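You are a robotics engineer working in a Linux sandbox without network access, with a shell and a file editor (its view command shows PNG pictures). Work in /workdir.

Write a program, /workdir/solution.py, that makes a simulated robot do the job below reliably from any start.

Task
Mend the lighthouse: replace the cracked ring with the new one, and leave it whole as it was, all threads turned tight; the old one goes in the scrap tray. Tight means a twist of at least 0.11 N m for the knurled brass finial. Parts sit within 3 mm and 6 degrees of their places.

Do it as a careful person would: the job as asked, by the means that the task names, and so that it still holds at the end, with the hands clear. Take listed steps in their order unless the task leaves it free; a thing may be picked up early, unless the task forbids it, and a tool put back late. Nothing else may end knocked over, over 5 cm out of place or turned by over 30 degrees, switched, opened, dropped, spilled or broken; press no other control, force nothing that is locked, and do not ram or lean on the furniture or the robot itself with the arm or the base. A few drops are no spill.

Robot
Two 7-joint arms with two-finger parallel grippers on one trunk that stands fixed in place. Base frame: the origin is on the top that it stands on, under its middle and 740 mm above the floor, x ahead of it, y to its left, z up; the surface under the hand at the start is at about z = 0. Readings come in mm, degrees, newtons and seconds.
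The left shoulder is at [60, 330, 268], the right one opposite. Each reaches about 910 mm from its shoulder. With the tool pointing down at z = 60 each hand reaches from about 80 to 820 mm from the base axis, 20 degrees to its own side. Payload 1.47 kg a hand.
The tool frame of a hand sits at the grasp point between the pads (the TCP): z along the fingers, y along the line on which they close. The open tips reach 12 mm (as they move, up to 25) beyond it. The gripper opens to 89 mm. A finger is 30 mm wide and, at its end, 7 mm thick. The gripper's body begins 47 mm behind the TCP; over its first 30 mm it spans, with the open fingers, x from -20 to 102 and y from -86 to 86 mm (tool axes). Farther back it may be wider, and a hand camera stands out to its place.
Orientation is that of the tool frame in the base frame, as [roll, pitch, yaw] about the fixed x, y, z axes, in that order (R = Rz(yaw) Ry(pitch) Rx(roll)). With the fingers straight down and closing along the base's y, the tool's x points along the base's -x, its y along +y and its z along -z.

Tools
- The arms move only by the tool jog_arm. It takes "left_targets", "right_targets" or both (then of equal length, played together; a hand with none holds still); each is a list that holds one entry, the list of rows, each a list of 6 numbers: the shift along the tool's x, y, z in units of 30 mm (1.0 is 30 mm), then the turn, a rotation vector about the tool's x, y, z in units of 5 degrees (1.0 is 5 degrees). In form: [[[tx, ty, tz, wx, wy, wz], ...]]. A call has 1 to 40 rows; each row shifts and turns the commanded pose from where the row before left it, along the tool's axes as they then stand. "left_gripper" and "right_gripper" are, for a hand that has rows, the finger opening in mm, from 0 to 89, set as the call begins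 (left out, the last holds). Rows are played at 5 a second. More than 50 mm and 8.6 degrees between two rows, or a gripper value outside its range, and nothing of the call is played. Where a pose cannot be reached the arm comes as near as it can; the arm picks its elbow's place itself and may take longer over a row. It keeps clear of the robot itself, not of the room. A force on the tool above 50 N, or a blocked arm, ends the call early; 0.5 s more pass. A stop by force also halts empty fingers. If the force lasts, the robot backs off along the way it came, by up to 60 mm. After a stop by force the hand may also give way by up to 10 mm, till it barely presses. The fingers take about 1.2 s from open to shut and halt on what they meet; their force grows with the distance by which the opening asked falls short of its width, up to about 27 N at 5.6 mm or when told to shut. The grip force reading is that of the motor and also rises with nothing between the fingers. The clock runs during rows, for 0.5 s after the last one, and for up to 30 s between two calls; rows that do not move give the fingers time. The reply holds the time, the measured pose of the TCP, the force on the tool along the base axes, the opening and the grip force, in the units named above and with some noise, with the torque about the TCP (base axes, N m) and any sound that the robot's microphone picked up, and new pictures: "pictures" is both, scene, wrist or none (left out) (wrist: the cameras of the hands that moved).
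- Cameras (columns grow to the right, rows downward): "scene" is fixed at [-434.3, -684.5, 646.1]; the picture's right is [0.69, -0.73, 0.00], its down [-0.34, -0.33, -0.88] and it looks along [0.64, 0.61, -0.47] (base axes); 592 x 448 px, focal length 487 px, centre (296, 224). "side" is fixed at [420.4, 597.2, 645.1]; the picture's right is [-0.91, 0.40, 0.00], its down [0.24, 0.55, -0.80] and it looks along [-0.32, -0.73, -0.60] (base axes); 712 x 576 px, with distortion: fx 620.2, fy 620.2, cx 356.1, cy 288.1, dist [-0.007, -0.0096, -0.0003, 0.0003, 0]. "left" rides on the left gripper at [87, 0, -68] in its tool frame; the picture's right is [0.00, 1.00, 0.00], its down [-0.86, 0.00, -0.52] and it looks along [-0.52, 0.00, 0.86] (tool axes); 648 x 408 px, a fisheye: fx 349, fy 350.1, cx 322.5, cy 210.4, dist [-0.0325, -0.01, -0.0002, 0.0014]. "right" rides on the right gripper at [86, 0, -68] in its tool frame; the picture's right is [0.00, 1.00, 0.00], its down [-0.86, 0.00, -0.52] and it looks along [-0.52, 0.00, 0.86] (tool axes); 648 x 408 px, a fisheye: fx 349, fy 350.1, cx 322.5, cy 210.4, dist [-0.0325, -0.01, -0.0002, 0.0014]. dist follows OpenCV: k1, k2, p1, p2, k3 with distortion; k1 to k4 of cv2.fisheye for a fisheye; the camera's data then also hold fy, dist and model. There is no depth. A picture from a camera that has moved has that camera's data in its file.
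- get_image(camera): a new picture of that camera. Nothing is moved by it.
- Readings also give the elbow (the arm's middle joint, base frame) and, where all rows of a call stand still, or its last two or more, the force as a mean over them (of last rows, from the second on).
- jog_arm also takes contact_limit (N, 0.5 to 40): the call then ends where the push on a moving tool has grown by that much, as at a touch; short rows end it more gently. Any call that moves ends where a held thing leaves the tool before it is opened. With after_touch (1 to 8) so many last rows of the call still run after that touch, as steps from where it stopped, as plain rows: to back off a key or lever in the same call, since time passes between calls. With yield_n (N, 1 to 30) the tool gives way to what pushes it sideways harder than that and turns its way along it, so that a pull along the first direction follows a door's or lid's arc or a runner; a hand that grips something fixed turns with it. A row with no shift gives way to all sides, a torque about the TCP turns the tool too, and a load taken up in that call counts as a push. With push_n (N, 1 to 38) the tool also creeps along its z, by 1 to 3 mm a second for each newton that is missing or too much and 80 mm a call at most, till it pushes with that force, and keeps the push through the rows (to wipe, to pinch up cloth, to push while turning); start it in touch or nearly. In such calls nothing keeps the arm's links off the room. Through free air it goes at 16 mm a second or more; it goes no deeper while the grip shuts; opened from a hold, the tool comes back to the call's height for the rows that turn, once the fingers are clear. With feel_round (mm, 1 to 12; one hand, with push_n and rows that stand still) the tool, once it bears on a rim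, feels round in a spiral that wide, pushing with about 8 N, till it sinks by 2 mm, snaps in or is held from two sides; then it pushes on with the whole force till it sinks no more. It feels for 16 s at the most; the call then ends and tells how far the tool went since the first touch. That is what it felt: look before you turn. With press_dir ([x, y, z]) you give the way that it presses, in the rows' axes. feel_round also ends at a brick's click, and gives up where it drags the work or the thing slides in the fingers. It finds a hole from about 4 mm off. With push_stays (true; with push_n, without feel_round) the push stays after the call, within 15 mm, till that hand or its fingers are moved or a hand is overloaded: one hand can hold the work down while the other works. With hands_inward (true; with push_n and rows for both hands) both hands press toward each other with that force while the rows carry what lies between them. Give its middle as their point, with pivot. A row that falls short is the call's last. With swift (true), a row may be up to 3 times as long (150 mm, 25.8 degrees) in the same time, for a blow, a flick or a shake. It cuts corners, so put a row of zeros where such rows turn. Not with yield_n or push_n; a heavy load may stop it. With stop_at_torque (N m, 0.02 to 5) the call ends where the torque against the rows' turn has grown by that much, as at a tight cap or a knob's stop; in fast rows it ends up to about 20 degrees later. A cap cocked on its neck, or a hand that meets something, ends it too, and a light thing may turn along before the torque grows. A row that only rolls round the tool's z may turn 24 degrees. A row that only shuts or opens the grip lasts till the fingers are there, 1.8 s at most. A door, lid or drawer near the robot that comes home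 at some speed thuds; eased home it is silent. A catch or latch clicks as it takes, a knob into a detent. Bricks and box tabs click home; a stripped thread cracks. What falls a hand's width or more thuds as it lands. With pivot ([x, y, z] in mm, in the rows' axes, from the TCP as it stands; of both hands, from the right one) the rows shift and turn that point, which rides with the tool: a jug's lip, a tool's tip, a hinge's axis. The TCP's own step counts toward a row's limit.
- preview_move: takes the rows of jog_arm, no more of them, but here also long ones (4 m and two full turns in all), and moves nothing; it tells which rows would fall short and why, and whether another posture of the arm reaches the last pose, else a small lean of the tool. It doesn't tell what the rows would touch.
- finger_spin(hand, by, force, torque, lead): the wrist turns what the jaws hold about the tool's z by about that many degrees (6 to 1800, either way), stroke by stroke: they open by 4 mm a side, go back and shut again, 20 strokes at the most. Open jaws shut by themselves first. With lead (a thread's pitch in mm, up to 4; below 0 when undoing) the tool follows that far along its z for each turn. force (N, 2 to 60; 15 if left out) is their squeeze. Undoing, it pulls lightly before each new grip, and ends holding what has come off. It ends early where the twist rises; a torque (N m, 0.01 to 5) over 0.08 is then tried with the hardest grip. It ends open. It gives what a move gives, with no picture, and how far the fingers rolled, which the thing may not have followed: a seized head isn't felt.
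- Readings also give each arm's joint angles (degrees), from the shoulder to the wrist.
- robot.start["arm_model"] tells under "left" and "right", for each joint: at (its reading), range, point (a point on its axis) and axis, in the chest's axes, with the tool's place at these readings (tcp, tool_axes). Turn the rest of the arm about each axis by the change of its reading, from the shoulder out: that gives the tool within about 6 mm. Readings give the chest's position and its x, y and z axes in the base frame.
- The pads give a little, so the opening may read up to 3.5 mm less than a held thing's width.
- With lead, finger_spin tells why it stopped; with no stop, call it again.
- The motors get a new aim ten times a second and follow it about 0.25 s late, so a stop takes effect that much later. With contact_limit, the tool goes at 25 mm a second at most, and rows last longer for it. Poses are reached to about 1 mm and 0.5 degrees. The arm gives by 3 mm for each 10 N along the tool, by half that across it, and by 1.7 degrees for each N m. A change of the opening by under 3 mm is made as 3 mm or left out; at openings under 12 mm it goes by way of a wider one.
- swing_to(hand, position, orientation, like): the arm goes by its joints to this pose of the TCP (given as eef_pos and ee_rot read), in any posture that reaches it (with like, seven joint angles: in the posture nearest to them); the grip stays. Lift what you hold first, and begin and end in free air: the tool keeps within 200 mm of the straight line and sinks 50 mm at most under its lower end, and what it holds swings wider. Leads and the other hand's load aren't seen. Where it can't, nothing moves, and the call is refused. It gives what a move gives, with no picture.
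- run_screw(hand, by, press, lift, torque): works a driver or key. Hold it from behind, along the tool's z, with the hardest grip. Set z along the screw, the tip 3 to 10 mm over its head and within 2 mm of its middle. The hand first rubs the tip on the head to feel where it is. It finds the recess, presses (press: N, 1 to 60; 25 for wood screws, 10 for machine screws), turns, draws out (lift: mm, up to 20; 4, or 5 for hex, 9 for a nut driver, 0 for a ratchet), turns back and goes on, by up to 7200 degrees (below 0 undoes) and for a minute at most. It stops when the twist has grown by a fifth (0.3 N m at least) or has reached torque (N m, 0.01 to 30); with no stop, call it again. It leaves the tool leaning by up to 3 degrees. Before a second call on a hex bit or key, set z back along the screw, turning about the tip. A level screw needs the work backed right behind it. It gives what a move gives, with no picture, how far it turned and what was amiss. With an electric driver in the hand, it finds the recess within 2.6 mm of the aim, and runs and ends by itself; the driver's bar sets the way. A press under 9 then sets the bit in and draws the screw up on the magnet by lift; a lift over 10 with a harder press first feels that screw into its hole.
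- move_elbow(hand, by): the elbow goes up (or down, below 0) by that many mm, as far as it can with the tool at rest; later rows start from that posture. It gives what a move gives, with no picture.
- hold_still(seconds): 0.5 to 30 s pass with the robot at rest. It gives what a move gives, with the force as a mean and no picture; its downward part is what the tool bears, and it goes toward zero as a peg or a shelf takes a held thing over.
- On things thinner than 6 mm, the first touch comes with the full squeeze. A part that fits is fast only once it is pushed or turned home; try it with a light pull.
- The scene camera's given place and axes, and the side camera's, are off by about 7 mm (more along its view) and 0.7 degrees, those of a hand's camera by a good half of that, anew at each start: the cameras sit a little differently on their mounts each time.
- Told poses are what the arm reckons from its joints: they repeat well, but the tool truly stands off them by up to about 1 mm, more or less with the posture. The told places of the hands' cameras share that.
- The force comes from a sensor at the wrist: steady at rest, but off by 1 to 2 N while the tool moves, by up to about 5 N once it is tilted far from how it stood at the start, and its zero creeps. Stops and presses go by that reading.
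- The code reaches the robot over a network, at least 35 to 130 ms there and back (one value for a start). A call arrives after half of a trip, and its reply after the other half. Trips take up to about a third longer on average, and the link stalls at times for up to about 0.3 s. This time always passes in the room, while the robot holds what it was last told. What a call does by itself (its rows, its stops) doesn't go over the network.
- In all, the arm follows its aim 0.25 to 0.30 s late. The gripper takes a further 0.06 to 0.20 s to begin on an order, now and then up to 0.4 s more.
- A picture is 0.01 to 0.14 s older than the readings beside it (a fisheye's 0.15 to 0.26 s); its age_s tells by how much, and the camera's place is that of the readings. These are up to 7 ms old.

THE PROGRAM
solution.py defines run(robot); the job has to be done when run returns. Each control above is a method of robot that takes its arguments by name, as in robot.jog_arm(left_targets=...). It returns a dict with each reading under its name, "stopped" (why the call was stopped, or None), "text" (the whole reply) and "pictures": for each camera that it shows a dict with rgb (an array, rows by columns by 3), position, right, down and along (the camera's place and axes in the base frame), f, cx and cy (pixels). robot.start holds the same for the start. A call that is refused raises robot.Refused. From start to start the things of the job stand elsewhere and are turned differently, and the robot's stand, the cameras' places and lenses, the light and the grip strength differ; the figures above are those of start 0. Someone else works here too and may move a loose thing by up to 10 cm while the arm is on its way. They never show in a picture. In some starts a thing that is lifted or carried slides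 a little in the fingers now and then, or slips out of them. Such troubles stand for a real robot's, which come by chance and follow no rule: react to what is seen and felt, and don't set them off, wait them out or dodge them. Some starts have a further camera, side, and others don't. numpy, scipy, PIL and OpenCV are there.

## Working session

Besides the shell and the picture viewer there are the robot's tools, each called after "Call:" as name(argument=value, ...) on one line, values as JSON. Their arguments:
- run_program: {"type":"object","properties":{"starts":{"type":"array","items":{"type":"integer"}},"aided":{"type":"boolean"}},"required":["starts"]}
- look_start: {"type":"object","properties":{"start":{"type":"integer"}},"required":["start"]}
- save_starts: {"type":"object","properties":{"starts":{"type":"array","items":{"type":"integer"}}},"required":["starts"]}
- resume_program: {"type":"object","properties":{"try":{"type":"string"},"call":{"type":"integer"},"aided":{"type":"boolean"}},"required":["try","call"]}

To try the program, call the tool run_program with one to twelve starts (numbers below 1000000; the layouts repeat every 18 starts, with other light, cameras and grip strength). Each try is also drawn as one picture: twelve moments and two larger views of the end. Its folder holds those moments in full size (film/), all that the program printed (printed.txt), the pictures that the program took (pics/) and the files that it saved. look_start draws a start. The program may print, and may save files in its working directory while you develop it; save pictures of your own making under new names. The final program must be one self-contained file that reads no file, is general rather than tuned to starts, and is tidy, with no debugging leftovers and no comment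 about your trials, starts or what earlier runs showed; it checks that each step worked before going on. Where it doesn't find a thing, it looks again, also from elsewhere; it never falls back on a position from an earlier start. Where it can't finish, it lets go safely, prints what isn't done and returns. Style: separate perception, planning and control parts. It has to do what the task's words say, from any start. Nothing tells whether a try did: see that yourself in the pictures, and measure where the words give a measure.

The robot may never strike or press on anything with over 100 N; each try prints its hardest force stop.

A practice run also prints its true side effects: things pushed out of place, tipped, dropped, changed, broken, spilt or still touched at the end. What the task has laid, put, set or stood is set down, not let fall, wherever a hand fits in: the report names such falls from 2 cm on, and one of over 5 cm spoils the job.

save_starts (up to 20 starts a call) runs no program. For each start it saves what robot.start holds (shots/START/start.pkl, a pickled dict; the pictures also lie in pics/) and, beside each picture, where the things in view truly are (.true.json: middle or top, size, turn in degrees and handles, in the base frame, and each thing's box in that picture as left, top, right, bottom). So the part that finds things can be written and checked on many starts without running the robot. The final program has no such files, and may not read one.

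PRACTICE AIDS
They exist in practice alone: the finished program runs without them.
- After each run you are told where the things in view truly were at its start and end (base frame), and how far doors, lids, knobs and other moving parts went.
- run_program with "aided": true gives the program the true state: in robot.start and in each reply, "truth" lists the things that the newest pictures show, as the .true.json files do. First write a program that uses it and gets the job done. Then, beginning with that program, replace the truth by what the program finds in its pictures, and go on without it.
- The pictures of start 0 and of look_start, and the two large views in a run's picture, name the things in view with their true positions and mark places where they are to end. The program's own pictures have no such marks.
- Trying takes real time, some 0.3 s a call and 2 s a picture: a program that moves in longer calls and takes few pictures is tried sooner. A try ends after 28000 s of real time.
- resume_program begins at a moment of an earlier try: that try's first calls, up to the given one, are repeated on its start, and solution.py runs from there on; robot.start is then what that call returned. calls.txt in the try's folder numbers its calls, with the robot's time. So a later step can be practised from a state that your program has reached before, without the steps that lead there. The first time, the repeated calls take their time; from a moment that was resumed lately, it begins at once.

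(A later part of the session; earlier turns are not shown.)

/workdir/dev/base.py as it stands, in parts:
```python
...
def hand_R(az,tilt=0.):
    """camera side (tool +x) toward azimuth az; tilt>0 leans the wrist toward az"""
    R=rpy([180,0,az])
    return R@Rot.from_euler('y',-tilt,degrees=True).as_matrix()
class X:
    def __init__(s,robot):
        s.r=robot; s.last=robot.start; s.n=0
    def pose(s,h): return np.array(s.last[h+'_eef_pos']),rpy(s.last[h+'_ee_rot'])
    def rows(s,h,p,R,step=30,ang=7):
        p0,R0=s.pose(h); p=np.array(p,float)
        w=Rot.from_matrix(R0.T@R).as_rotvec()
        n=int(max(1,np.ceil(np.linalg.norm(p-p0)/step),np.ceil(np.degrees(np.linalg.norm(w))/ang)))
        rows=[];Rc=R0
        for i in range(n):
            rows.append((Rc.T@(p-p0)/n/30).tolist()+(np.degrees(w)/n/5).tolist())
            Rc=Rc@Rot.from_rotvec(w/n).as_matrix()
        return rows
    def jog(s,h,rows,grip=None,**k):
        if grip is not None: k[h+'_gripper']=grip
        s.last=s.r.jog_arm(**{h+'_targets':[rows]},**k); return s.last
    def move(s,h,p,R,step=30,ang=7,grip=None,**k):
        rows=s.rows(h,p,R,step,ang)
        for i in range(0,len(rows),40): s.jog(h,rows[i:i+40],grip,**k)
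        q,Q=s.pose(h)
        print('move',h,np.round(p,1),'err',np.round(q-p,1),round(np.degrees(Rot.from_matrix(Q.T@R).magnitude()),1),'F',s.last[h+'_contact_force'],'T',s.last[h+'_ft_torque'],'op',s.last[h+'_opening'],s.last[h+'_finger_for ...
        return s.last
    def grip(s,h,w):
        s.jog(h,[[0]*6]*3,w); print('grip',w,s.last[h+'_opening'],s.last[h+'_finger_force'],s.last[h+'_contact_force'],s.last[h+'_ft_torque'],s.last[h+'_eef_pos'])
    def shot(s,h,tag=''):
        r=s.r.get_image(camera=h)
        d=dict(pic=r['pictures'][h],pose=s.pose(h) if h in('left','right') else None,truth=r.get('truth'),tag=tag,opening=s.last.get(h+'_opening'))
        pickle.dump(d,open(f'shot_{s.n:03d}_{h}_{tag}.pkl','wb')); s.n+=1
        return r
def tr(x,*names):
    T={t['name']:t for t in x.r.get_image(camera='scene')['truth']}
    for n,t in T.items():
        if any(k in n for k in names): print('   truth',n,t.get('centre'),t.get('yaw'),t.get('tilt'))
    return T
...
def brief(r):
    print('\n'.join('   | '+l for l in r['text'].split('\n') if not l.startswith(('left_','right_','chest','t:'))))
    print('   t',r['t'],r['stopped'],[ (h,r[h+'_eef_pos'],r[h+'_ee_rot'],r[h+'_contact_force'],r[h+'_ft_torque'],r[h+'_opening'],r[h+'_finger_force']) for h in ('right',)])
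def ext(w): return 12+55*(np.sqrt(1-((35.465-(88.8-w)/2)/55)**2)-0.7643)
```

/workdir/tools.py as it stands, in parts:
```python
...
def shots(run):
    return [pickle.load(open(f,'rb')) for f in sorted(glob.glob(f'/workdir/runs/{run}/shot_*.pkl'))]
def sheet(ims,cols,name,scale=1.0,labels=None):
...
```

Call:
run_program(starts=[3], aided=true)

```text
start 3: the program ran to its end; ended at 227 s after 46 calls; force stops 0; side effects: none; picture: runs/003_start3/film.png
truly, at the start (base frame, mm): new ring middle [198.0, 76.0, 15.0], turned -116.0 degrees; railed gallery middle [240.0, -50.0, 92.0], turned -90.0 degrees; lighthouse lantern middle [240.0, -50.0, 103.0], turned -90.0 degrees; lighthouse roof middle [240.0, -50.0, 127.0], turned -90.0 degrees; knurled brass finial middle [240.0, -50.0, 148.0], turned -90.0 degrees; cracked ring middle [240.0, -50.0, 67.0], turned -90.0 degrees; mayak scrap top [194.0, 274.0, 4.0], turned -105.0 degrees; leaflet middle [468.0, -180.0, 133.0], turned -99.0 degrees; lighthouse rock middle [240.0, -50.0, 73.0], turned -90.0 degrees; scrap tray middle [194.0, 274.0, 13.0], turned -105.0 degrees; glue bottle middle [645.0, 350.0, 60.0], turned -90.0 degrees
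truly, at the end (base frame, mm): new ring middle [198.0, 76.0, 15.0], turned -116.0 degrees; railed gallery middle [240.0, -50.0, 92.0], turned -90.0 degrees; lighthouse lantern middle [240.0, -50.0, 103.0], turned -90.0 degrees; lighthouse roof middle [240.0, -50.0, 127.0], turned -90.0 degrees; knurled brass finial middle [240.0, -50.0, 152.0], turned -60.0 degrees; cracked ring middle [240.0, -50.0, 67.0], turned -90.0 degrees; mayak scrap top [194.0, 274.0, 4.0], turned -105.0 degrees; lighthouse rock middle [240.0, -50.0, 73.0], turned -90.0 degrees; leaflet middle [468.0, -180.0, 133.0], turned -99.0 degrees; scrap tray middle [194.0, 274.0, 13.0], turned -105.0 degrees; paint pot middle [635.0, 450.0, 26.0], turned -60.0 degrees
40.0, -50.0, 127.0] -90.0 0
   truth knurled brass finial [240.0, -50.0, 148.0] 120.0 0
   truth lighthouse rock [240.0, -50.0, 73.0] -90.0 0
   | fingers rolled: -180.0
   | strokes: 3
   t 92.0 None [('right', [240.1, -50.7, 164.7], [-179.9, -0.1, 130.0], [-0.3, 0.1, 0.1], [-0.01, -0.05, 0.0], 34.9, 0.1)]
   truth lighthouse roof [240.0, -50.0, 127.0] -90.0 0
   truth knurled brass finial [240.0, -50.0, 149.0] -60.0 0
   truth lighthouse rock [240.0, -50.0, 73.0] -90.0 0
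   | fingers rolled: -180.0
   | strokes: 3
   t 115.2 None [('right', [239.9, -50.4, 164.8], [-179.7, -0.1, 130.1], [-0.3, -0.2, 0.0], [0.02, -0.04, 0.0], 34.9, 0.0)]
   truth lighthouse roof [240.0, -50.0, 127.0] -90.0 0
   truth knurled brass finial [240.0, -50.0, 149.0] 120.0 0
   truth lighthouse rock [240.0, -50.0, 73.0] -90.0 0
   | fingers rolled: -180.0
   | strokes: 3
   t 137.4 None [('right', [239.9, -50.3, 165.0], [-179.5, -0.1, 130.2], [-0.2, 0.1, 0.1], [-0.02, -0.03, -0.01], 34.9, 0.0)]
   truth lighthouse roof [240.0, -50.0, 127.0] -90.0 0
   truth knurled brass finial [240.0, -50.0, 150.0] -60.0 0
   truth lighthouse rock [240.0, -50.0, 73.0] -90.0 0
   | fingers rolled: -180.0
   | strokes: 3
   t 159.6 None [('right', [239.7, -50.4, 165.2], [-179.4, 0.1, 130.2], [-0.2, 0.2, 0.1], [-0.03, -0.03, -0.01], 34.9, 0.1)]
   truth lighthouse roof [240.0, -50.0, 127.0] -90.0 0
   truth knurled brass finial [240.0, -50.0, 150.0] 120.0 0
   truth lighthouse rock [240.0, -50.0, 73.0] -90.0 0
   | fingers rolled: -180.0
   | strokes: 3
   t 182.4 None [('right', [239.6, -50.2, 165.5], [-179.3, 0.0, 130.8], [-0.2, -0.1, 0.1], [0.01, -0.04, 0.0], 34.9, 0.0)]
   truth lighthouse roof [240.0, -50.0, 127.0] -90.0 0
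   truth knurled brass finial [240.0, -50.0, 151.0] -60.0 0
   truth lighthouse rock [240.0, -50.0, 73.0] -90.0 0
   | fingers rolled: -180.0
   | strokes: 3
   t 204.6 None [('right', [239.9, -50.4, 165.9], [-179.2, 0.2, 130.6], [-0.1, 0.0, 0.0], [0.0, -0.02, -0.01], 34.9, 0.0)]
   truth lighthouse roof [240.0, -50.0, 127.0] -90.0 0
   truth knurled brass finial [240.0, -50.0, 151.0] 120.0 0
   truth lighthouse rock [240.0, -50.0, 73.0] -90.0 0
   | fingers rolled: -180.0
   | strokes: 3
   t 226.9 None [('right', [240.2, -50.8, 165.9], [-179.2, 0.3, 130.8], [0.0, 0.0, -0.3], [-0.01, -0.01, 0.0], 34.9, 0.1)]
   truth lighthouse roof [240.0, -50.0, 127.0] -90.0 0
   truth knurled brass finial [240.0, -50.0, 152.0] -60.0 0
   truth lighthouse rock [240.0, -50.0, 73.0] -90.0 0
```

```bash
cd /workdir; cut -c1-400 $(ls -d runs/* | tail -1)/printed.txt
```

```text
move left [380 520 380] err [ 0.  -0.5 -0.3] 0.2 F [0.3, 0.2, 0.0] T [-0.03, 0.05, 0.0] op 88.8 0.0 J [64.9, -57.1, -50.6, 107.4, -43.6, 110.3, -166.9] None
move right [240. -50. 300.] err [-0.2  0.3 -0.6] 0.4 F [0.1, -0.1, 0.0] T [0.01, 0.02, 0.0] op 88.8 0.1 J [51.1, -28.7, 5.2, 132.0, 2.2, 76.7, -44.7] None
move right [380 150 250] err [-0.3  0.6 -0.2] 0.1 F [-0.2, -0.4, -0.2] T [0.07, -0.03, 0.01] op 88.8 0.0 J [50.4, 20.4, 7.3, 87.1, -2.7, 72.6, -42.0] None
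move right [380 150  35] err [-0.6  0.5  0.8] 0.2 F [-0.1, 0.1, -0.1] T [-0.02, 0.0, 0.0] op 88.8 0.1 J [51.8, 34.7, 5.1, 102.2, -4.3, 43.0, -40.7] None
move right [380 150   0] err [-1.   1.  12.8] 0.1 F [0.0, 0.1, 0.5] T [-0.01, -0.01, 0.0] op 88.8 0.1 J [51.9, 37.3, 5.1, 102.3, -4.7, 40.4, -40.5] stopped in row 25 (right hand): the force on the tool changed by as much as was asked; the commanded pose now lies on the row's line, as far along as the tool got
   | right joints allow a turn about the tool's z of: [250.0, -160.0]
   | stopped in row 25 (right hand): the force on the tool changed by as much as was asked; the commanded pose now lies on the row's line, as far along as the tool got
   t 16.8 stopped in row 25 (right hand): the force on the tool changed by as much as was asked; the commanded pose now lies on the row's line, as far along as the tool got [('right', [379.0, 151.0, 12.8], [179.9, -0.1, 100.0], [0.0, 0.1, 0.5], [-0.01, -0.01, 0.0], 88.8, 0.1)]
move right [380 150  60] err [-0.2 -0.8 -0.2] 0.3 F [-0.3, 0.0, 0.1] T [0.0, -0.06, 0.01] op 88.8 0.0 J [50.9, 32.3, 6.0, 101.7, -4.1, 46.3, -41.1] None
move right [380 150 250] err [0.6 0.  1.5] 0.2 F [0.0, 0.2, 0.1] T [-0.04, -0.01, -0.01] op 50.0 0.0 J [49.4, 20.5, 8.4, 86.7, -2.8, 73.1, -42.0] None
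move right [380 150  35] err [ 0.9  0.2 -0.9] 0.3 F [-0.1, 0.2, 0.1] T [-0.02, -0.02, -0.01] op 50.0 0.1 J [50.9, 35.1, 6.1, 101.9, -5.5, 43.2, -40.1] None
move right [380 150   0] err [ 0.7  0.3 23.4] 0.3 F [-0.2, -0.1, 0.6] T [-0.02, 0.0, 0.01] op 50.0 0.1 J [50.9, 36.4, 6.1, 101.9, -5.7, 42.0, -40.0] stopped in row 12 (right hand): the force on the tool changed by as much as was asked; the commanded pose now lies on the row's line, as far along as the tool got
   | right joints allow a turn about the tool's z of: [250.0, -160.0]
   | stopped in row 12 (right hand): the force on the tool changed by as much as was asked; the commanded pose now lies on the row's line, as far along as the tool got
   t 25.1 stopped in row 12 (right hand): the force on the tool changed by as much as was asked; the commanded pose now lies on the row's line, as far along as the tool got [('right', [380.7, 150.3, 23.4], [179.8, 0.2, 100.1], [-0.2, -0.1, 0.6], [-0.02, 0.0, 0.01], 50.0, 0.1)]
move right [380 150  60] err [-0.6 -0.9  0. ] 0.4 F [-0.3, -0.1, 0.0] T [0.02, -0.05, 0.0] op 50.0 0.1 J [49.9, 32.1, 7.2, 102.2, -4.7, 45.9, -40.8] None
move right [380 150 250] err [ 0.  1. -1.] 0.2 F [-0.1, 0.0, -0.2] T [0.0, -0.01, 0.0] op 22.9 0.0 J [48.7, 20.9, 9.5, 86.5, -3.6, 73.1, -41.4] None
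move right [380 150  35] err [ 0.4  0.7 -0.3] 0.2 F [0.0, 0.2, 0.3] T [-0.02, 0.0, 0.0] op 22.9 0.0 J [50.2, 35.1, 7.0, 101.9, -6.2, 43.3, -39.6] None
move right [380 150   0] err [ 0.4 -0.1 25.6] 0.3 F [-0.2, 0.1, 0.4] T [0.02, -0.03, 0.0] op 22.9 0.1 J [50.2, 36.0, 6.9, 102.2, -6.4, 42.1, -39.4] stopped in row 11 (right hand): the force on the tool changed by as much as was asked; the commanded pose now lies on the row's line, as far along as the tool got
   | right joints allow a turn about the tool's z of: [250.0, -160.0]
   | stopped in row 11 (right hand): the force on the tool changed by as much as was asked; the commanded pose now lies on the row's line, as far along as the tool got
   t 33.1 stopped in row 11 (right hand): the force on the tool changed by as much as was asked; the commanded pose now lies on the row's line, as far along as the tool got [('right', [380.4, 149.9, 25.6], [179.7, 0.1, 100.0], [-0.2, 0.1, 0.4], [0.02, -0.03, 0.0], 22.9, 0.1)]
move right [380 150  60] err [ 0.6 -0.2 -0.5] 0.2 F [-0.4, -0.1, 0.0] T [0.01, -0.06, -0.01] op 22.9 0.2 J [49.4, 32.5, 7.8, 101.6, -5.6, 46.4, -40.2] None
move right [380 150 250] err [-0.1 -0.2  0.1] 0.2 F [-0.3, 0.0, -0.1] T [-0.01, -0.04, 0.0] op 44.7 0.0 J [47.8, 20.7, 10.4, 86.8, -3.6, 73.0, -41.4] None
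move right [240. -50. 220.] err [ 0.1  0.  -0.4] 0.1 F [-0.3, 0.1, 0.2] T [-0.01, -0.03, 0.0] op 44.7 0.1 J [48.3, -26.7, 8.0, 143.6, 4.2, 63.0, -46.4] None
move right [240. -50. 164.] err [0.1 0.2 0. ] 0.3 F [-0.3, 0.2, -0.2] T [-0.03, -0.03, 0.0] op 44.7 0.0 J [48.1, -22.3, 9.1, 149.8, 4.0, 52.2, -45.9] None
move right [240. -50. 164.] err [0.3 0.1 0.3] 0.2 F [-0.4, 0.1, 0.0] T [-0.02, -0.06, 0.01] op 44.7 0.1 J [48.2, -22.2, 8.8, 149.7, 4.4, 52.5, -46.3] None
grip 0 22.9 21.7 [-3.2, -0.6, 0.6] [0.02, 0.01, 0.01] [239.8, -49.9, 164.2]
grip 0 22.9 22.0 [-2.8, 0.2, 0.0] [-0.04, -0.03, 0.02] [239.8, -49.9, 164.2]
   truth lighthouse roof [240.0, -50.0, 127.0] -90.0 0
   truth knurled brass finial [240.0, -50.0, 148.0] -90.0 0
   truth lighthouse rock [240.0, -50.0, 73.0] -90.0 0
   | right joints allow a turn about the tool's z of: [280.0, -170.0]
   t 45.1 None [('right', [239.7, -49.9, 164.3], [-179.8, -0.1, 110.3], [-4.3, 0.3, 1.0], [0.01, -0.05, -0.06], 22.9, 21.5)]
   truth lighthouse roof [240.0, -50.0, 127.0] -90.0 0
   truth knurled brass finial [240.0, -50.0, 148.0] -80.0 0
   truth lighthouse rock [240.0, -50.0, 73.0] -90.0 0
   | right joints allow a turn about the tool's z of: [290.0, -160.0]
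   t 46.2 None [('right', [239.7, -50.0, 164.3], [-179.8, -0.1, 120.3], [-4.3, -0.3, 1.2], [0.05, -0.06, -0.02], 22.9, 22.0)]
   truth lighthouse roof [240.0, -50.0, 127.0] -90.0 0
   truth knurled brass finial [240.0, -50.0, 148.0] -70.0 0
   truth lighthouse rock [240.0, -50.0, 73.0] -90.0 0
   | right joints allow a turn about the tool's z of: [300.0, -150.0]
   t 47.3 None [('right', [239.6, -50.0, 164.3], [-179.8, -0.2, 129.9], [-4.2, 0.0, 1.1], [0.03, -0.05, -0.01], 22.9, 21.9)]
   truth lighthouse roof [240.0, -50.0, 127.0] -90.0 0
   truth knurled brass finial [240.0, -50.0, 148.0] -60.0 0
   truth lighthouse rock [240.0, -50.0, 73.0] -90.0 0
   | fingers rolled: -180.0
   | strokes: 3
   t 69.8 None [('right', [240.2, -50.8, 164.5], [-179.9, -0.2, 129.7], [-0.5, 0.1, 0.0], [-0.02, -0.08, 0.0], 35.3, 0.1)]
   truth lighthouse roof [240.0, -50.0, 127.0] -90.0 0
   truth knurled brass finial [240.0, -50.0, 148.0] 120.0 0
   truth lighthouse rock [240.0, -50.0, 73.0] -90.0 0
   | fingers rolled: -180.0
   | strokes: 3
   t 92.0 None [('right', [240.1, -50.7, 164.7], [-179.9, -0.1, 130.0], [-0.3, 0.1, 0.1], [-0.01, -0.05, 0.0], 34.9, 0.1)]
   truth lighthouse roof [240.0, -50.0, 127.0] -90.0 0
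   truth knurled brass finial [240.0, -50.0, 149.0] -60.0 0
   truth lighthouse rock [240.0, -50.0, 73.0] -90.0 0
   | fingers rolled: -180.0
   | strokes: 3
   t 115.2 None [('right', [239.9, -50.4, 164.8], [-179.7, -0.1, 130.1], [-0.3, -0.2, 0.0], [0.02, -0.04, 0.0], 34.9, 0.0)]
   truth lighthouse roof [240.0, -50.0, 127.0] -90.0 0
   truth knurled brass finial [240.0, -50.0, 149.0] 120.0 0
   truth lighthouse rock [240.0, -50.0, 73.0] -90.0 0
   | fingers rolled: -180.0
   | strokes: 3
   t 137.4 None [('right', [239.9, -50.3, 165.0], [-179.5, -0.1, 130.2], [-0.2, 0.1, 0.1], [-0.02, -0.03, -0.01], 34.9, 0.0)]
   truth lighthouse roof [240.0, -50.0, 127.0] -90.0 0
   truth knurled brass finial [240.0, -50.0, 150.0] -60.0 0
   truth lighthouse rock [240.0, -50.0, 73.0] -90.0 0
   | fingers rolled: -180.0
   | strokes: 3
   t 159.6 None [('right', [239.7, -50.4, 165.2], [-179.4, 0.1, 130.2], [-0.2, 0.2, 0.1], [-0.03, -0.03, -0.01], 34.9, 0.1)]
   truth lighthouse roof [240.0, -50.0, 127.0] -90.0 0
   truth knurled brass finial [240.0, -50.0, 150.0] 120.0 0
   truth lighthouse rock [240.0, -50.0, 73.0] -90.0 0
   | fingers rolled: -180.0
   | strokes: 3
   t 182.4 None [('right', [239.6, -50.2, 165.5], [-179.3, 0.0, 130.8], [-0.2, -0.1, 0.1], [0.01, -0.04, 0.0], 34.9, 0.0)]
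   truth lighthouse roof [240.0, -50.0, 127.0] -90.0 0
   truth knurled brass finial [240.0, -50.0, 151.0] -60.0 0
   truth lighthouse rock [240.0, -50.0, 73.0] -90.0 0
   | fingers rolled: -180.0
   | strokes: 3
   t 204.6 None [('right', [239.9, -50.4, 165.9], [-179.2, 0.2, 130.6], [-0.1, 0.0, 0.0], [0.0, -0.02, -0.01], 34.9, 0.0)]
   truth lighthouse roof [240.0, -50.0, 127.0] -90.0 0
   truth knurled brass finial [240.0, -50.0, 151.0] 120.0 0
   truth lighthouse rock [240.0, -50.0, 73.0] -90.0 0
   | fingers rolled: -180.0
   | strokes: 3
   t 226.9 None [('right', [240.2, -50.8, 165.9], [-179.2, 0.3, 130.8], [0.0, 0.0, -0.3], [-0.01, -0.01, 0.0], 34.9, 0.1)]
   truth lighthouse roof [240.0, -50.0, 127.0] -90.0 0
   truth knurled brass finial [240.0, -50.0, 152.0] -60.0 0
   truth lighthouse rock [240.0, -50.0, 73.0] -90.0 0
```

```bash
cd /workdir; python3 - <<'E'
s=open('dev/base.py').read()
s=s.replace("s.r=robot; s.last=robot.start; s.n=0","s.r=robot; s.last=robot.start; s.n=0; s.cmd={h:s.pose(h) for h in('left','right')}")
s=s.replace("p0,R0=s.pose(h); p=np.array(p,float)","p0,R0=s.cmd[h]; p=np.array(p,float)")
s=s.replace("""        s.last=s.r.jog_arm(**{h+'_targets':[rows]},**k); return s.last""","""        s.last=s.r.jog_arm(**{h+'_targets':[rows]},**k)
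        p,R=s.cmd[h]
        for r in rows:
            p=p+R@np.array(r[:3])*30; R=R@Rot.from_rotvec(np.array(r[3:])*5,degrees=True).as_matrix()
        if s.last['stopped'] or 'push_n' in k: p=s.pose(h)[0]
        if s.last['stopped'] and 'stop_at_torque' in k: R=s.pose(h)[1]
        s.cmd[h]=(p,R)
        return s.last""")
s=s.replace(",'J',s.last[h+'_joint angles'],s.last['stopped'])",",'J7',s.last[h+'_joint angles'][6],(s.last['stopped'] or '')[:60])")
s=s.replace("if not l.startswith(('left_','right_','chest','t:'))","if not l.startswith(('left','right','chest','t:'))")
s=s.replace("""    for n,t in T.items():
        if any(k in n for k in names): print('   truth',n,t.get('centre'),t.get('yaw'),t.get('tilt'))""","""    print('   truth',*[(k,t.get('centre'),t.get('yaw'),t.get('tilt')) for k in names for n,t in T.items() if k in n])""")
open('dev/base.py','w').write(s)
E
cat > dev/e3.py <<'E'
def run(robot):
    x=X(robot); h='right'
    L=np.array([240.,-50,0])
    z=164.
    p,R=x.pose('left'); x.move('left',[380,520,380],R)
    x.move(h,L+[0,0,300],hand_R(100),grip=40)
    x.move(h,L+[0,0,220],hand_R(0))
    x.move(h,L+[0,0,164],hand_R(0),step=15)
    for i in range(16):
        x.grip(h,0)
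        x.jog(h,[[0,0,-20/360/30,0,0,-4]]*9); brief(x.last)
        x.jog(h,[[0,0,-0.5/30,0,0,0]]*3+[[0]*6]*2); brief(x.last); 
        tr(x,'finial','rock','roof')
        if x.last[h+'_contact_force'][2]>-1.5:
            x.jog(h,[[0,0,-0.5/30,0,0,0]]*6+[[0]*6]*2,contact_limit=6); brief(x.last); tr(x,'finial','rock','roof')
            if not x.last['stopped']: break
        z+=0.5
        x.move(h,L+[0,0,z],hand_R(180))
        x.grip(h,36)
        x.jog(h,[[0,0,0,0,0,4]]*9)
    x.shot(h,'off')
    x.move(h,L+[0,0,200],hand_R(180),step=10); x.shot(h,'up'); tr(x,'finial','rock','roof')
E
cat dev/base.py dev/e3.py > solution.py
```

```text
(no output)
```

Call:
run_program(starts=[3], aided=true)

```text
start 3: the program ran to its end; ended at 155 s after 98 calls; force stops 0; side effects: mayak knob is still touched; picture: runs/004_start3/film.png
truly, at the start (base frame, mm): new ring middle [198.0, 76.0, 15.0], turned -116.0 degrees; railed gallery middle [240.0, -50.0, 92.0], turned -90.0 degrees; lighthouse lantern middle [240.0, -50.0, 103.0], turned -90.0 degrees; lighthouse roof middle [240.0, -50.0, 127.0], turned -90.0 degrees; knurled brass finial middle [240.0, -50.0, 148.0], turned -90.0 degrees; cracked ring middle [240.0, -50.0, 67.0], turned -90.0 degrees; mayak scrap top [194.0, 274.0, 4.0], turned -105.0 degrees; leaflet middle [468.0, -180.0, 133.0], turned -99.0 degrees; lighthouse rock middle [240.0, -50.0, 73.0], turned -90.0 degrees; scrap tray middle [194.0, 274.0, 13.0], turned -105.0 degrees; glue bottle middle [645.0, 350.0, 60.0], turned -90.0 degrees
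truly, at the end (base frame, mm): new ring middle [198.0, 76.0, 15.0], turned -116.0 degrees; railed gallery middle [240.0, -50.0, 92.0], turned -90.0 degrees; lighthouse lantern middle [240.0, -50.0, 103.0], turned -90.0 degrees; lighthouse roof middle [240.0, -50.0, 127.0], turned -90.0 degrees; knurled brass finial middle [240.0, -49.0, 184.0], turned 91.0 degrees; cracked ring middle [240.0, -50.0, 67.0], turned -90.0 degrees; mayak scrap top [194.0, 274.0, 4.0], turned -105.0 degrees; lighthouse rock middle [240.0, -50.0, 73.0], turned -90.0 degrees; leaflet middle [468.0, -180.0, 133.0], turned -99.0 degrees; scrap tray middle [194.0, 274.0, 13.0], turned -105.0 degrees; paint pot middle [635.0, 450.0, 26.0], turned -60.0 degrees
 [240. -50. 169.] err [0.1 0.  3.3] 0.1 F [-0.4, -2.2, -3.2] T [-0.06, -0.05, -0.01] op 22.9 21.9 J7 -122.2 
grip 36 35.9 0.0 [-0.1, 0.2, 0.1] [-0.03, -0.01, -0.01] [240.4, -49.9, 173.6]
grip 0 22.9 21.9 [-0.3, -2.7, 0.7] [-0.04, -0.03, -0.01] [240.4, -50.2, 172.8]

   t 127.8 None [('right', [239.7, -50.1, 173.3], [-179.9, -0.1, -179.9], [-4.0, -1.9, -0.1], [0.01, 0.01, -0.01], 22.9, 22.1)]

   t 129.4 None [('right', [239.7, -50.2, 173.3], [-180.0, -0.1, 179.9], [-0.3, 0.5, -4.9], [0.07, -0.05, 0.01], 22.9, 22.1)]
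   truth ('finial', [240.0, -50.0, 153.0], 91.0, 0) ('rock', [240.0, -50.0, 73.0], -90.0, 0) ('roof', [240.0, -50.0, 127.0], -90.0, 0)
move right [240.  -50.  169.5] err [0.  0.1 3.9] 0.2 F [-3.3, -2.5, -0.2] T [0.04, -0.02, 0.01] op 22.9 22.3 J7 -122.4 
grip 36 35.9 0.2 [-0.1, 0.1, 0.2] [-0.01, -0.01, -0.01] [240.1, -49.7, 174.2]
grip 0 22.9 21.8 [-0.3, -2.2, 0.2] [-0.08, -0.07, -0.02] [240.5, -50.2, 173.9]

   t 138.5 None [('right', [240.1, -50.2, 174.5], [180.0, 0.1, -180.0], [-0.3, 0.0, 0.1], [-0.02, -0.05, 0.01], 22.9, 21.6)]

   t 140.1 None [('right', [240.1, -50.2, 174.5], [-180.0, 0.1, 179.8], [0.2, 0.9, -5.7], [-0.01, -0.04, 0.0], 22.9, 22.2)]
   truth ('finial', [240.0, -50.0, 154.0], -89.0, 0) ('rock', [240.0, -50.0, 73.0], -90.0, 0) ('roof', [240.0, -50.0, 127.0], -90.0, 0)
move right [240. -50. 170.] err [ 0.1 -0.1  4.5] 0.2 F [-0.8, -2.7, -0.1] T [-0.04, -0.06, 0.0] op 22.9 21.6 J7 -121.9 
grip 36 35.9 0.0 [-0.2, 0.2, 0.0] [-0.03, -0.03, -0.01] [240.2, -49.7, 175.1]
grip 0 22.9 21.7 [-0.4, -2.4, 0.6] [-0.07, -0.04, -0.01] [240.1, -50.2, 175.0]

   t 149.2 None [('right', [239.9, -50.3, 175.6], [179.9, 0.1, -179.9], [-0.2, 0.3, -0.1], [-0.06, -0.02, 0.0], 22.9, 22.1)]

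   t 150.8 None [('right', [240.0, -50.2, 177.1], [179.9, 0.1, 179.9], [-0.3, 0.3, -0.3], [-0.04, -0.04, 0.0], 22.9, 21.8)]
   truth ('finial', [240.0, -50.0, 156.0], 91.0, 0) ('rock', [240.0, -50.0, 73.0], -90.0, 0) ('roof', [240.0, -50.0, 127.0], -90.0, 0)

   t 153.1 None [('right', [240.0, -50.3, 179.8], [179.9, 0.1, 179.9], [-0.3, 0.1, -0.5], [-0.01, -0.04, -0.01], 22.9, 21.8)]
   truth ('finial', [240.0, -50.0, 159.0], 91.0, 0) ('rock', [240.0, -50.0, 73.0], -90.0, 0) ('roof', [240.0, -50.0, 127.0], -90.0, 0)
move right [240. -50. 200.] err [-0.1  0.1  5.2] 0.2 F [-0.3, 0.0, -0.4] T [0.0, -0.05, -0.01] op 22.9 21.7 J7 -122.3 
   truth ('finial', [240.0, -49.0, 184.0], 91.0, 0) ('rock', [240.0, -50.0, 73.0], -90.0, 0) ('roof', [240.0, -50.0, 127.0], -90.0, 0)
```

```bash
cd /workdir; grep -v '^$' $(ls -d runs/* | tail -1)/printed.txt | cut -c1-200 | awk 'NR<22'
```

```text
move left [380 520 380] err [ 0.  -0.5 -0.3] 0.2 F [0.3, 0.2, 0.0] T [-0.03, 0.05, 0.0] op 88.8 0.0 J7 -166.9 
move right [240. -50. 300.] err [ 0.   0.5 -0.6] 0.3 F [0.1, 0.0, 0.1] T [0.0, 0.01, 0.0] op 40.3 0.1 J7 -45.0 
move right [240. -50. 220.] err [0.2 0.5 0.1] 0.3 F [-0.1, 0.1, 0.1] T [-0.01, -0.01, 0.0] op 40.3 0.0 J7 47.2 
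move right [240. -50. 164.] err [0.3 0.3 0.1] 0.1 F [-0.1, -0.1, 0.2] T [0.02, -0.01, 0.0] op 40.3 0.1 J7 47.4 
grip 0 22.9 22.1 [-0.1, -2.5, 0.7] [-0.03, 0.01, -0.01] [240.4, -50.4, 163.9]
   t 15.4 None [('right', [239.5, -50.5, 164.4], [-180.0, -0.2, -179.8], [-3.4, -3.4, 2.5], [0.03, 0.08, 0.0], 22.9, 21.5)]
   t 17.0 None [('right', [239.5, -50.5, 164.4], [-180.0, -0.2, -179.9], [-2.5, -1.2, -2.8], [0.07, 0.05, 0.02], 22.9, 21.9)]
   truth ('finial', [240.0, -50.0, 148.0], 90.0, 0) ('rock', [240.0, -50.0, 73.0], -90.0, 0) ('roof', [240.0, -50.0, 127.0], -90.0, 0)
move right [240.  -50.  164.5] err [-0.5 -0.5 -0.1] 0.2 F [-3.1, -2.3, 0.1] T [0.05, 0.07, 0.02] op 22.9 21.6 J7 -121.5 
grip 36 35.9 0.1 [-0.2, -0.1, 0.0] [0.01, -0.03, 0.0] [240.4, -49.6, 164.4]
grip 0 22.9 21.9 [-0.1, -2.5, 0.5] [-0.05, 0.0, -0.01] [240.6, -50.3, 164.9]
   t 25.9 None [('right', [239.3, -50.3, 165.7], [-180.0, -0.2, -179.9], [-3.5, -2.8, 1.6], [0.04, 0.03, -0.01], 22.9, 22.1)]
   t 27.5 None [('right', [239.3, -50.4, 165.7], [-180.0, -0.3, -179.9], [-2.7, -1.2, -3.2], [0.08, 0.01, 0.02], 22.9, 22.0)]
   truth ('finial', [240.0, -50.0, 149.0], -90.0, 0) ('rock', [240.0, -50.0, 73.0], -90.0, 0) ('roof', [240.0, -50.0, 127.0], -90.0, 0)
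move right [240. -50. 165.] err [-0.6 -0.3  0.7] 0.3 F [-4.2, -3.3, 1.5] T [0.03, 0.02, 0.01] op 22.9 22.2 J7 -121.6 
grip 36 35.9 0.0 [-0.2, 0.3, 0.0] [-0.05, -0.02, 0.01] [239.3, -50.4, 165.6]
grip 0 22.9 22.0 [-0.4, -2.4, 0.6] [-0.07, -0.05, -0.01] [240.3, -50.2, 166.0]
   t 37.0 None [('right', [239.7, -50.4, 166.3], [179.9, -0.2, -179.9], [-3.9, -2.7, 2.5], [-0.02, -0.03, -0.01], 22.9, 21.7)]
   t 38.6 None [('right', [239.8, -50.4, 166.3], [179.9, -0.3, 180.0], [-2.8, -1.1, -2.7], [0.08, -0.02, 0.02], 22.9, 21.7)]
   truth ('finial', [240.0, -50.0, 149.0], 90.0, 0) ('rock', [240.0, -50.0, 73.0], -90.0, 0) ('roof', [240.0, -50.0, 127.0], -90.0, 0)
move right [240.  -50.  165.5] err [-0.2 -0.4  0.8] 0.2 F [-1.5, -3.7, 1.2] T [0.02, 0.01, 0.01] op 22.9 21.6 J7 -121.9 
```

```bash
cd /workdir; python3 - <<'E'
s=open('dev/base.py').read()
s=s.replace("p0,R0=s.cmd[h]; p=np.array(p,float)","p0,R0=s.pose(h); p=np.array(p,float)")
open('dev/base.py','w').write(s)
E
cat > dev/e4.py <<'E'
def run(robot):
    x=X(robot); h='right'
    L=np.array([240.,-50,0]); Z=np.array([0,0,1.])
    R=hand_R(180)
    def put(P,ztcp,w,name,R):
        x.move(h,P+200*Z,R); x.move(h,P+(ztcp+8)*Z,R)
        x.move(h,P+(ztcp-8)*Z,R,step=1.5,contact_limit=2.5); tr(x,name)
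        x.grip(h,w+18); x.shot(h,name+'_down')
        x.move(h,P+(ztcp+50)*Z,R); x.shot(h,name+'_down2'); tr(x,name)
        x.move(h,P+200*Z,R)
    put(np.array([330.,50,0]),26,23,'finial',R)
    R=hand_R(120)
    for name,w,zt,zb,P in (('roof',48,118.5,117,[330,130,0]),('lantern',35,104,89,[400,90,0]),('gallery',58,85,82,[310,210,0])):
        x.move(h,L+200*Z,R,grip=w+16); x.shot(h,name+'_above')
        z=zt+ext(w)
        x.move(h,L+z*Z,R,step=15); x.grip(h,0); x.shot(h,name+'_held')
        x.move(h,L+(z+152-zb)*Z,R,step=5,contact_limit=10); x.shot(h,name+'_up'); tr(x,name,'rock')
        x.move(h,L+230*Z,R); x.shot(h,name+'_up2')
        put(np.array(P,float),z-zb,w,name,R)
    x.move(h,L+200*Z,R,grip=80); x.shot(h,'rod')
    x.move(h,L+150*Z,R); x.shot(h,'rod')
    x.move(h,L+108*Z,R); x.shot(h,'rod')
    x.move(h,L+85*Z,R,step=1,contact_limit=2.5); brief(x.last)
    x.move(h,L+200*Z,R)
E
cat dev/base.py dev/e4.py > solution.py
```

```text
(no output)
```

Call:
resume_program(try="004_start3", call=98, aided=true)

```text
start 3: the program ran to its end; ended at 235 s after 78 calls; force stops 0; side effects: none; picture: runs/005_start3/film.png
truly, at the start (base frame, mm): new ring middle [198.0, 76.0, 15.0], turned -116.0 degrees; railed gallery middle [240.0, -50.0, 92.0], turned -90.0 degrees; lighthouse lantern middle [240.0, -50.0, 103.0], turned -90.0 degrees; lighthouse roof middle [240.0, -50.0, 127.0], turned -90.0 degrees; knurled brass finial middle [240.0, -50.0, 148.0], turned -90.0 degrees; cracked ring middle [240.0, -50.0, 67.0], turned -90.0 degrees; mayak scrap top [194.0, 274.0, 4.0], turned -105.0 degrees; leaflet middle [468.0, -180.0, 133.0], turned -99.0 degrees; lighthouse rock middle [240.0, -50.0, 73.0], turned -90.0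 degrees; scrap tray middle [194.0, 274.0, 13.0], turned -105.0 degrees; glue bottle middle [645.0, 350.0, 60.0], turned -90.0 degrees
truly, at the end (base frame, mm): new ring middle [198.0, 76.0, 15.0], turned -116.0 degrees; railed gallery middle [310.0, 210.0, 10.0], turned -90.0 degrees; lighthouse lantern middle [400.0, 91.0, 14.0], turned -90.0 degrees; lighthouse roof middle [330.0, 131.0, 10.0], turned -90.0 degrees; knurled brass finial middle [330.0, 51.0, 11.0], turned 91.0 degrees; cracked ring middle [240.0, -50.0, 67.0], turned -90.0 degrees; mayak scrap top [194.0, 274.0, 4.0], turned -105.0 degrees; lighthouse rock middle [240.0, -50.0, 73.0], turned -90.0 degrees; leaflet middle [468.0, -180.0, 133.0], turned -99.0 degrees; scrap tray middle [194.0, 274.0, 13.0], turned -105.0 degrees; paint pot middle [635.0, 450.0, 26.0], turned -60.0 degrees
0.01, 0.0, -0.01] op 73.5 0.1 J7 -63.7 
move right [240.  -50.  106.2] err [-0.5 -0.4 -0.1] 0.3 F [-0.4, 0.0, -0.2] T [-0.01, -0.06, 0.0] op 73.5 0.1 J7 -63.6 
grip 0 57.5 21.4 [-0.3, -0.2, 0.1] [0.04, -0.07, -0.01] [239.7, -50.5, 106.4]
move right [240.  -50.  176.2] err [-0.3 -0.4  0.5] 0.3 F [-0.3, -0.3, -0.5] T [0.04, -0.04, -0.01] op 57.5 21.6 J7 -64.3 
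   truth ('gallery', [240.0, -50.0, 162.0], -89.0, 0) ('rock', [240.0, -50.0, 73.0], -90.0, 0)
move right [240. -50. 230.] err [ 0.3 -0.1  0.2] 0.4 F [-0.1, 0.3, -0.2] T [-0.03, -0.02, -0.01] op 57.5 21.2 J7 -64.3 
move right [310. 210. 200.] err [-1.3  1.4 -1.1] 0.4 F [0.0, 0.1, 0.3] T [-0.01, -0.01, -0.02] op 57.5 21.4 J7 -52.0 
move right [310.  210.   32.2] err [1.  0.2 1.2] 0.2 F [-0.4, 0.2, -0.2] T [-0.03, -0.07, -0.01] op 57.5 21.6 J7 -50.8 
move right [310.  210.   16.2] err [ 0.  -0.9  8.5] 0.2 F [0.0, 0.3, 0.3] T [-0.04, -0.01, 0.0] op 57.5 21.6 J7 -50.7 stopped in row 8 (right hand): the force on the tool changed
   truth ('gallery', [310.0, 210.0, 10.0], -90.0, 0)
grip 76 76.0 0.1 [-0.2, 0.3, 0.0] [-0.06, -0.03, 0.0] [310.0, 209.1, 24.7]
move right [310.  210.   74.2] err [0.  0.2 0.1] 0.3 F [-0.2, -0.1, -0.1] T [0.02, -0.04, -0.01] op 76.0 0.1 J7 -51.4 
   truth ('gallery', [310.0, 210.0, 10.0], -90.0, 0)
move right [310. 210. 200.] err [-0.3  0.2 -1.6] 0.3 F [-0.3, -0.3, -0.4] T [0.02, -0.05, -0.01] op 75.6 0.0 J7 -51.6 
move right [240. -50. 200.] err [0.  0.1 0.8] 0.2 F [-0.2, 0.0, -0.1] T [-0.01, -0.03, -0.01] op 80.0 0.0 J7 -64.2 
move right [240. -50. 150.] err [0.2 0.  0.2] 0.3 F [-0.1, 0.4, -0.1] T [-0.03, -0.04, 0.0] op 80.0 0.1 J7 -64.7 
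move right [240. -50. 108.] err [-0.2 -0.2 -0.2] 0.2 F [0.1, 0.1, -0.2] T [-0.02, 0.02, 0.0] op 80.0 0.0 J7 -64.2 
move right [240. -50.  85.] err [-0.3  0.5 14.4] 0.2 F [-0.6, -0.2, 0.4] T [-0.03, -0.06, 0.0] op 80.0 0.1 J7 -64.0 stopped in row 11 (right hand): the force on the tool change
   | stopped in row 11 (right hand): the force on the tool changed by as much as was asked; the commanded pose now lies on the row's line, as far along as the tool got
   t 233.6 stopped in row 11 (right hand): the force on the tool changed by as much as was asked; the commanded pose now lies on the row's line, as far along as the tool got [('right', [239.7, -49.5, 99.4], [-179.9, 0.0, 119.8], [-0.6, -0.2, 0.4], [-0.03, -0.06, 0.0], 80.0, 0.1)]
move right [240. -50. 200.] err [ 0.3 -0.6  0.2] 0.4 F [-0.3, 0.0, -0.1] T [-0.01, -0.05, 0.0] op 80.0 0.2 J7 -65.3
```

```bash
cd /workdir; grep -v '^$' $(ls -d runs/* | tail -1)/printed.txt | cut -c1-170 | grep -v 'F \[.*op .* J7 [-0-9.]* $' | head -60
```

```text
move right [330.  50.  18.] err [ 0.3  1.1 14.4] 0.2 F [-0.4, -0.1, 0.4] T [-0.02, -0.04, -0.01] op 22.9 21.5 J7 -126.8 stopped in row 4 (right hand): the force on the to
   truth ('finial', [330.0, 51.0, 11.0], 91.0, 0)
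grip 41 41.2 0.1 [-0.3, 0.1, 0.1] [-0.02, -0.04, -0.01] [330.3, 51.1, 32.4]
   truth ('finial', [330.0, 51.0, 11.0], 91.0, 0)
grip 0 47.7 21.8 [0.0, 0.3, 0.2] [-0.05, 0.0, -0.01] [240.5, -50.0, 140.9]
   truth ('roof', [240.0, -50.0, 163.0], -90.0, 1) ('rock', [240.0, -50.0, 73.0], -90.0, 0)
move right [330.  130.   16.4] err [0.  0.2 7.9] 0.3 F [0.1, 0.2, 0.6] T [-0.01, 0.01, 0.0] op 47.7 21.6 J7 -58.7 stopped in row 8 (right hand): the force on the tool cha
   truth ('roof', [330.0, 131.0, 10.0], -90.0, 0)
grip 66 66.4 0.0 [0.0, 0.2, 0.3] [-0.04, -0.01, 0.0] [330.0, 130.2, 24.2]
   truth ('roof', [330.0, 131.0, 10.0], -90.0, 0)
grip 0 34.9 21.5 [-0.4, 0.1, 0.5] [-0.03, -0.05, 0.0] [240.0, -49.9, 128.3]
   truth ('lantern', [241.0, -50.0, 166.0], -90.0, 0) ('rock', [240.0, -50.0, 73.0], -90.0, 0)
move right [400.   90.   31.3] err [0.  0.8 8.3] 0.2 F [0.0, -0.2, 0.5] T [0.05, -0.03, -0.01] op 34.9 21.7 J7 -69.2 stopped in row 8 (right hand): the force on the tool 
   truth ('lantern', [400.0, 91.0, 14.0], -90.0, 0)
grip 53 52.5 0.0 [-0.2, 0.0, 0.1] [0.0, -0.03, -0.01] [400.0, 90.8, 39.6]
   truth ('lantern', [400.0, 91.0, 14.0], -90.0, 0)
grip 0 57.5 21.4 [-0.3, -0.2, 0.1] [0.04, -0.07, -0.01] [239.7, -50.5, 106.4]
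   truth ('gallery', [240.0, -50.0, 162.0], -89.0, 0) ('rock', [240.0, -50.0, 73.0], -90.0, 0)
move right [310.  210.   16.2] err [ 0.  -0.9  8.5] 0.2 F [0.0, 0.3, 0.3] T [-0.04, -0.01, 0.0] op 57.5 21.6 J7 -50.7 stopped in row 8 (right hand): the force on the tool
   truth ('gallery', [310.0, 210.0, 10.0], -90.0, 0)
grip 76 76.0 0.1 [-0.2, 0.3, 0.0] [-0.06, -0.03, 0.0] [310.0, 209.1, 24.7]
   truth ('gallery', [310.0, 210.0, 10.0], -90.0, 0)
move right [240. -50.  85.] err [-0.3  0.5 14.4] 0.2 F [-0.6, -0.2, 0.4] T [-0.03, -0.06, 0.0] op 80.0 0.1 J7 -64.0 stopped in row 11 (right hand): the force on the tool 
   | stopped in row 11 (right hand): the force on the tool changed by as much as was asked; the commanded pose now lies on the row's line, as far along as the tool got
   t 233.6 stopped in row 11 (right hand): the force on the tool changed by as much as was asked; the commanded pose now lies on the row's line, as far along as the tool 
```

```bash
cd /workdir; python3 -c "
from tools import *
S=shots('005_start3')
print([(i,s['tag']) for i,s in enumerate(S)])
k=[1,4,7,8,10,13,14,16,19,20,21,22]
sheet([S[i]['pic']['rgb'] for i in k],3,'a',1,[S[i]['tag'] for i in k])
"
```

```text
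[(0, 'finial_down'), (1, 'finial_down2'), (2, 'roof_above'), (3, 'roof_held'), (4, 'roof_up'), (5, 'roof_up2'), (6, 'roof_down'), (7, 'roof_down2'), (8, 'lantern_above'), (9, 'lantern_held'), (10, 'lantern_up'), (11, 'lantern_up2'), (12, 'lantern_down'), (13, 'lantern_down2'), (14, 'gallery_above'), (15, 'gallery_held'), (16, 'gallery_up'), (17, 'gallery_up2'), (18, 'gallery_down'), (19, 'gallery_down2'), (20, 'rod'), (21, 'rod'), (22, 'rod')]
```

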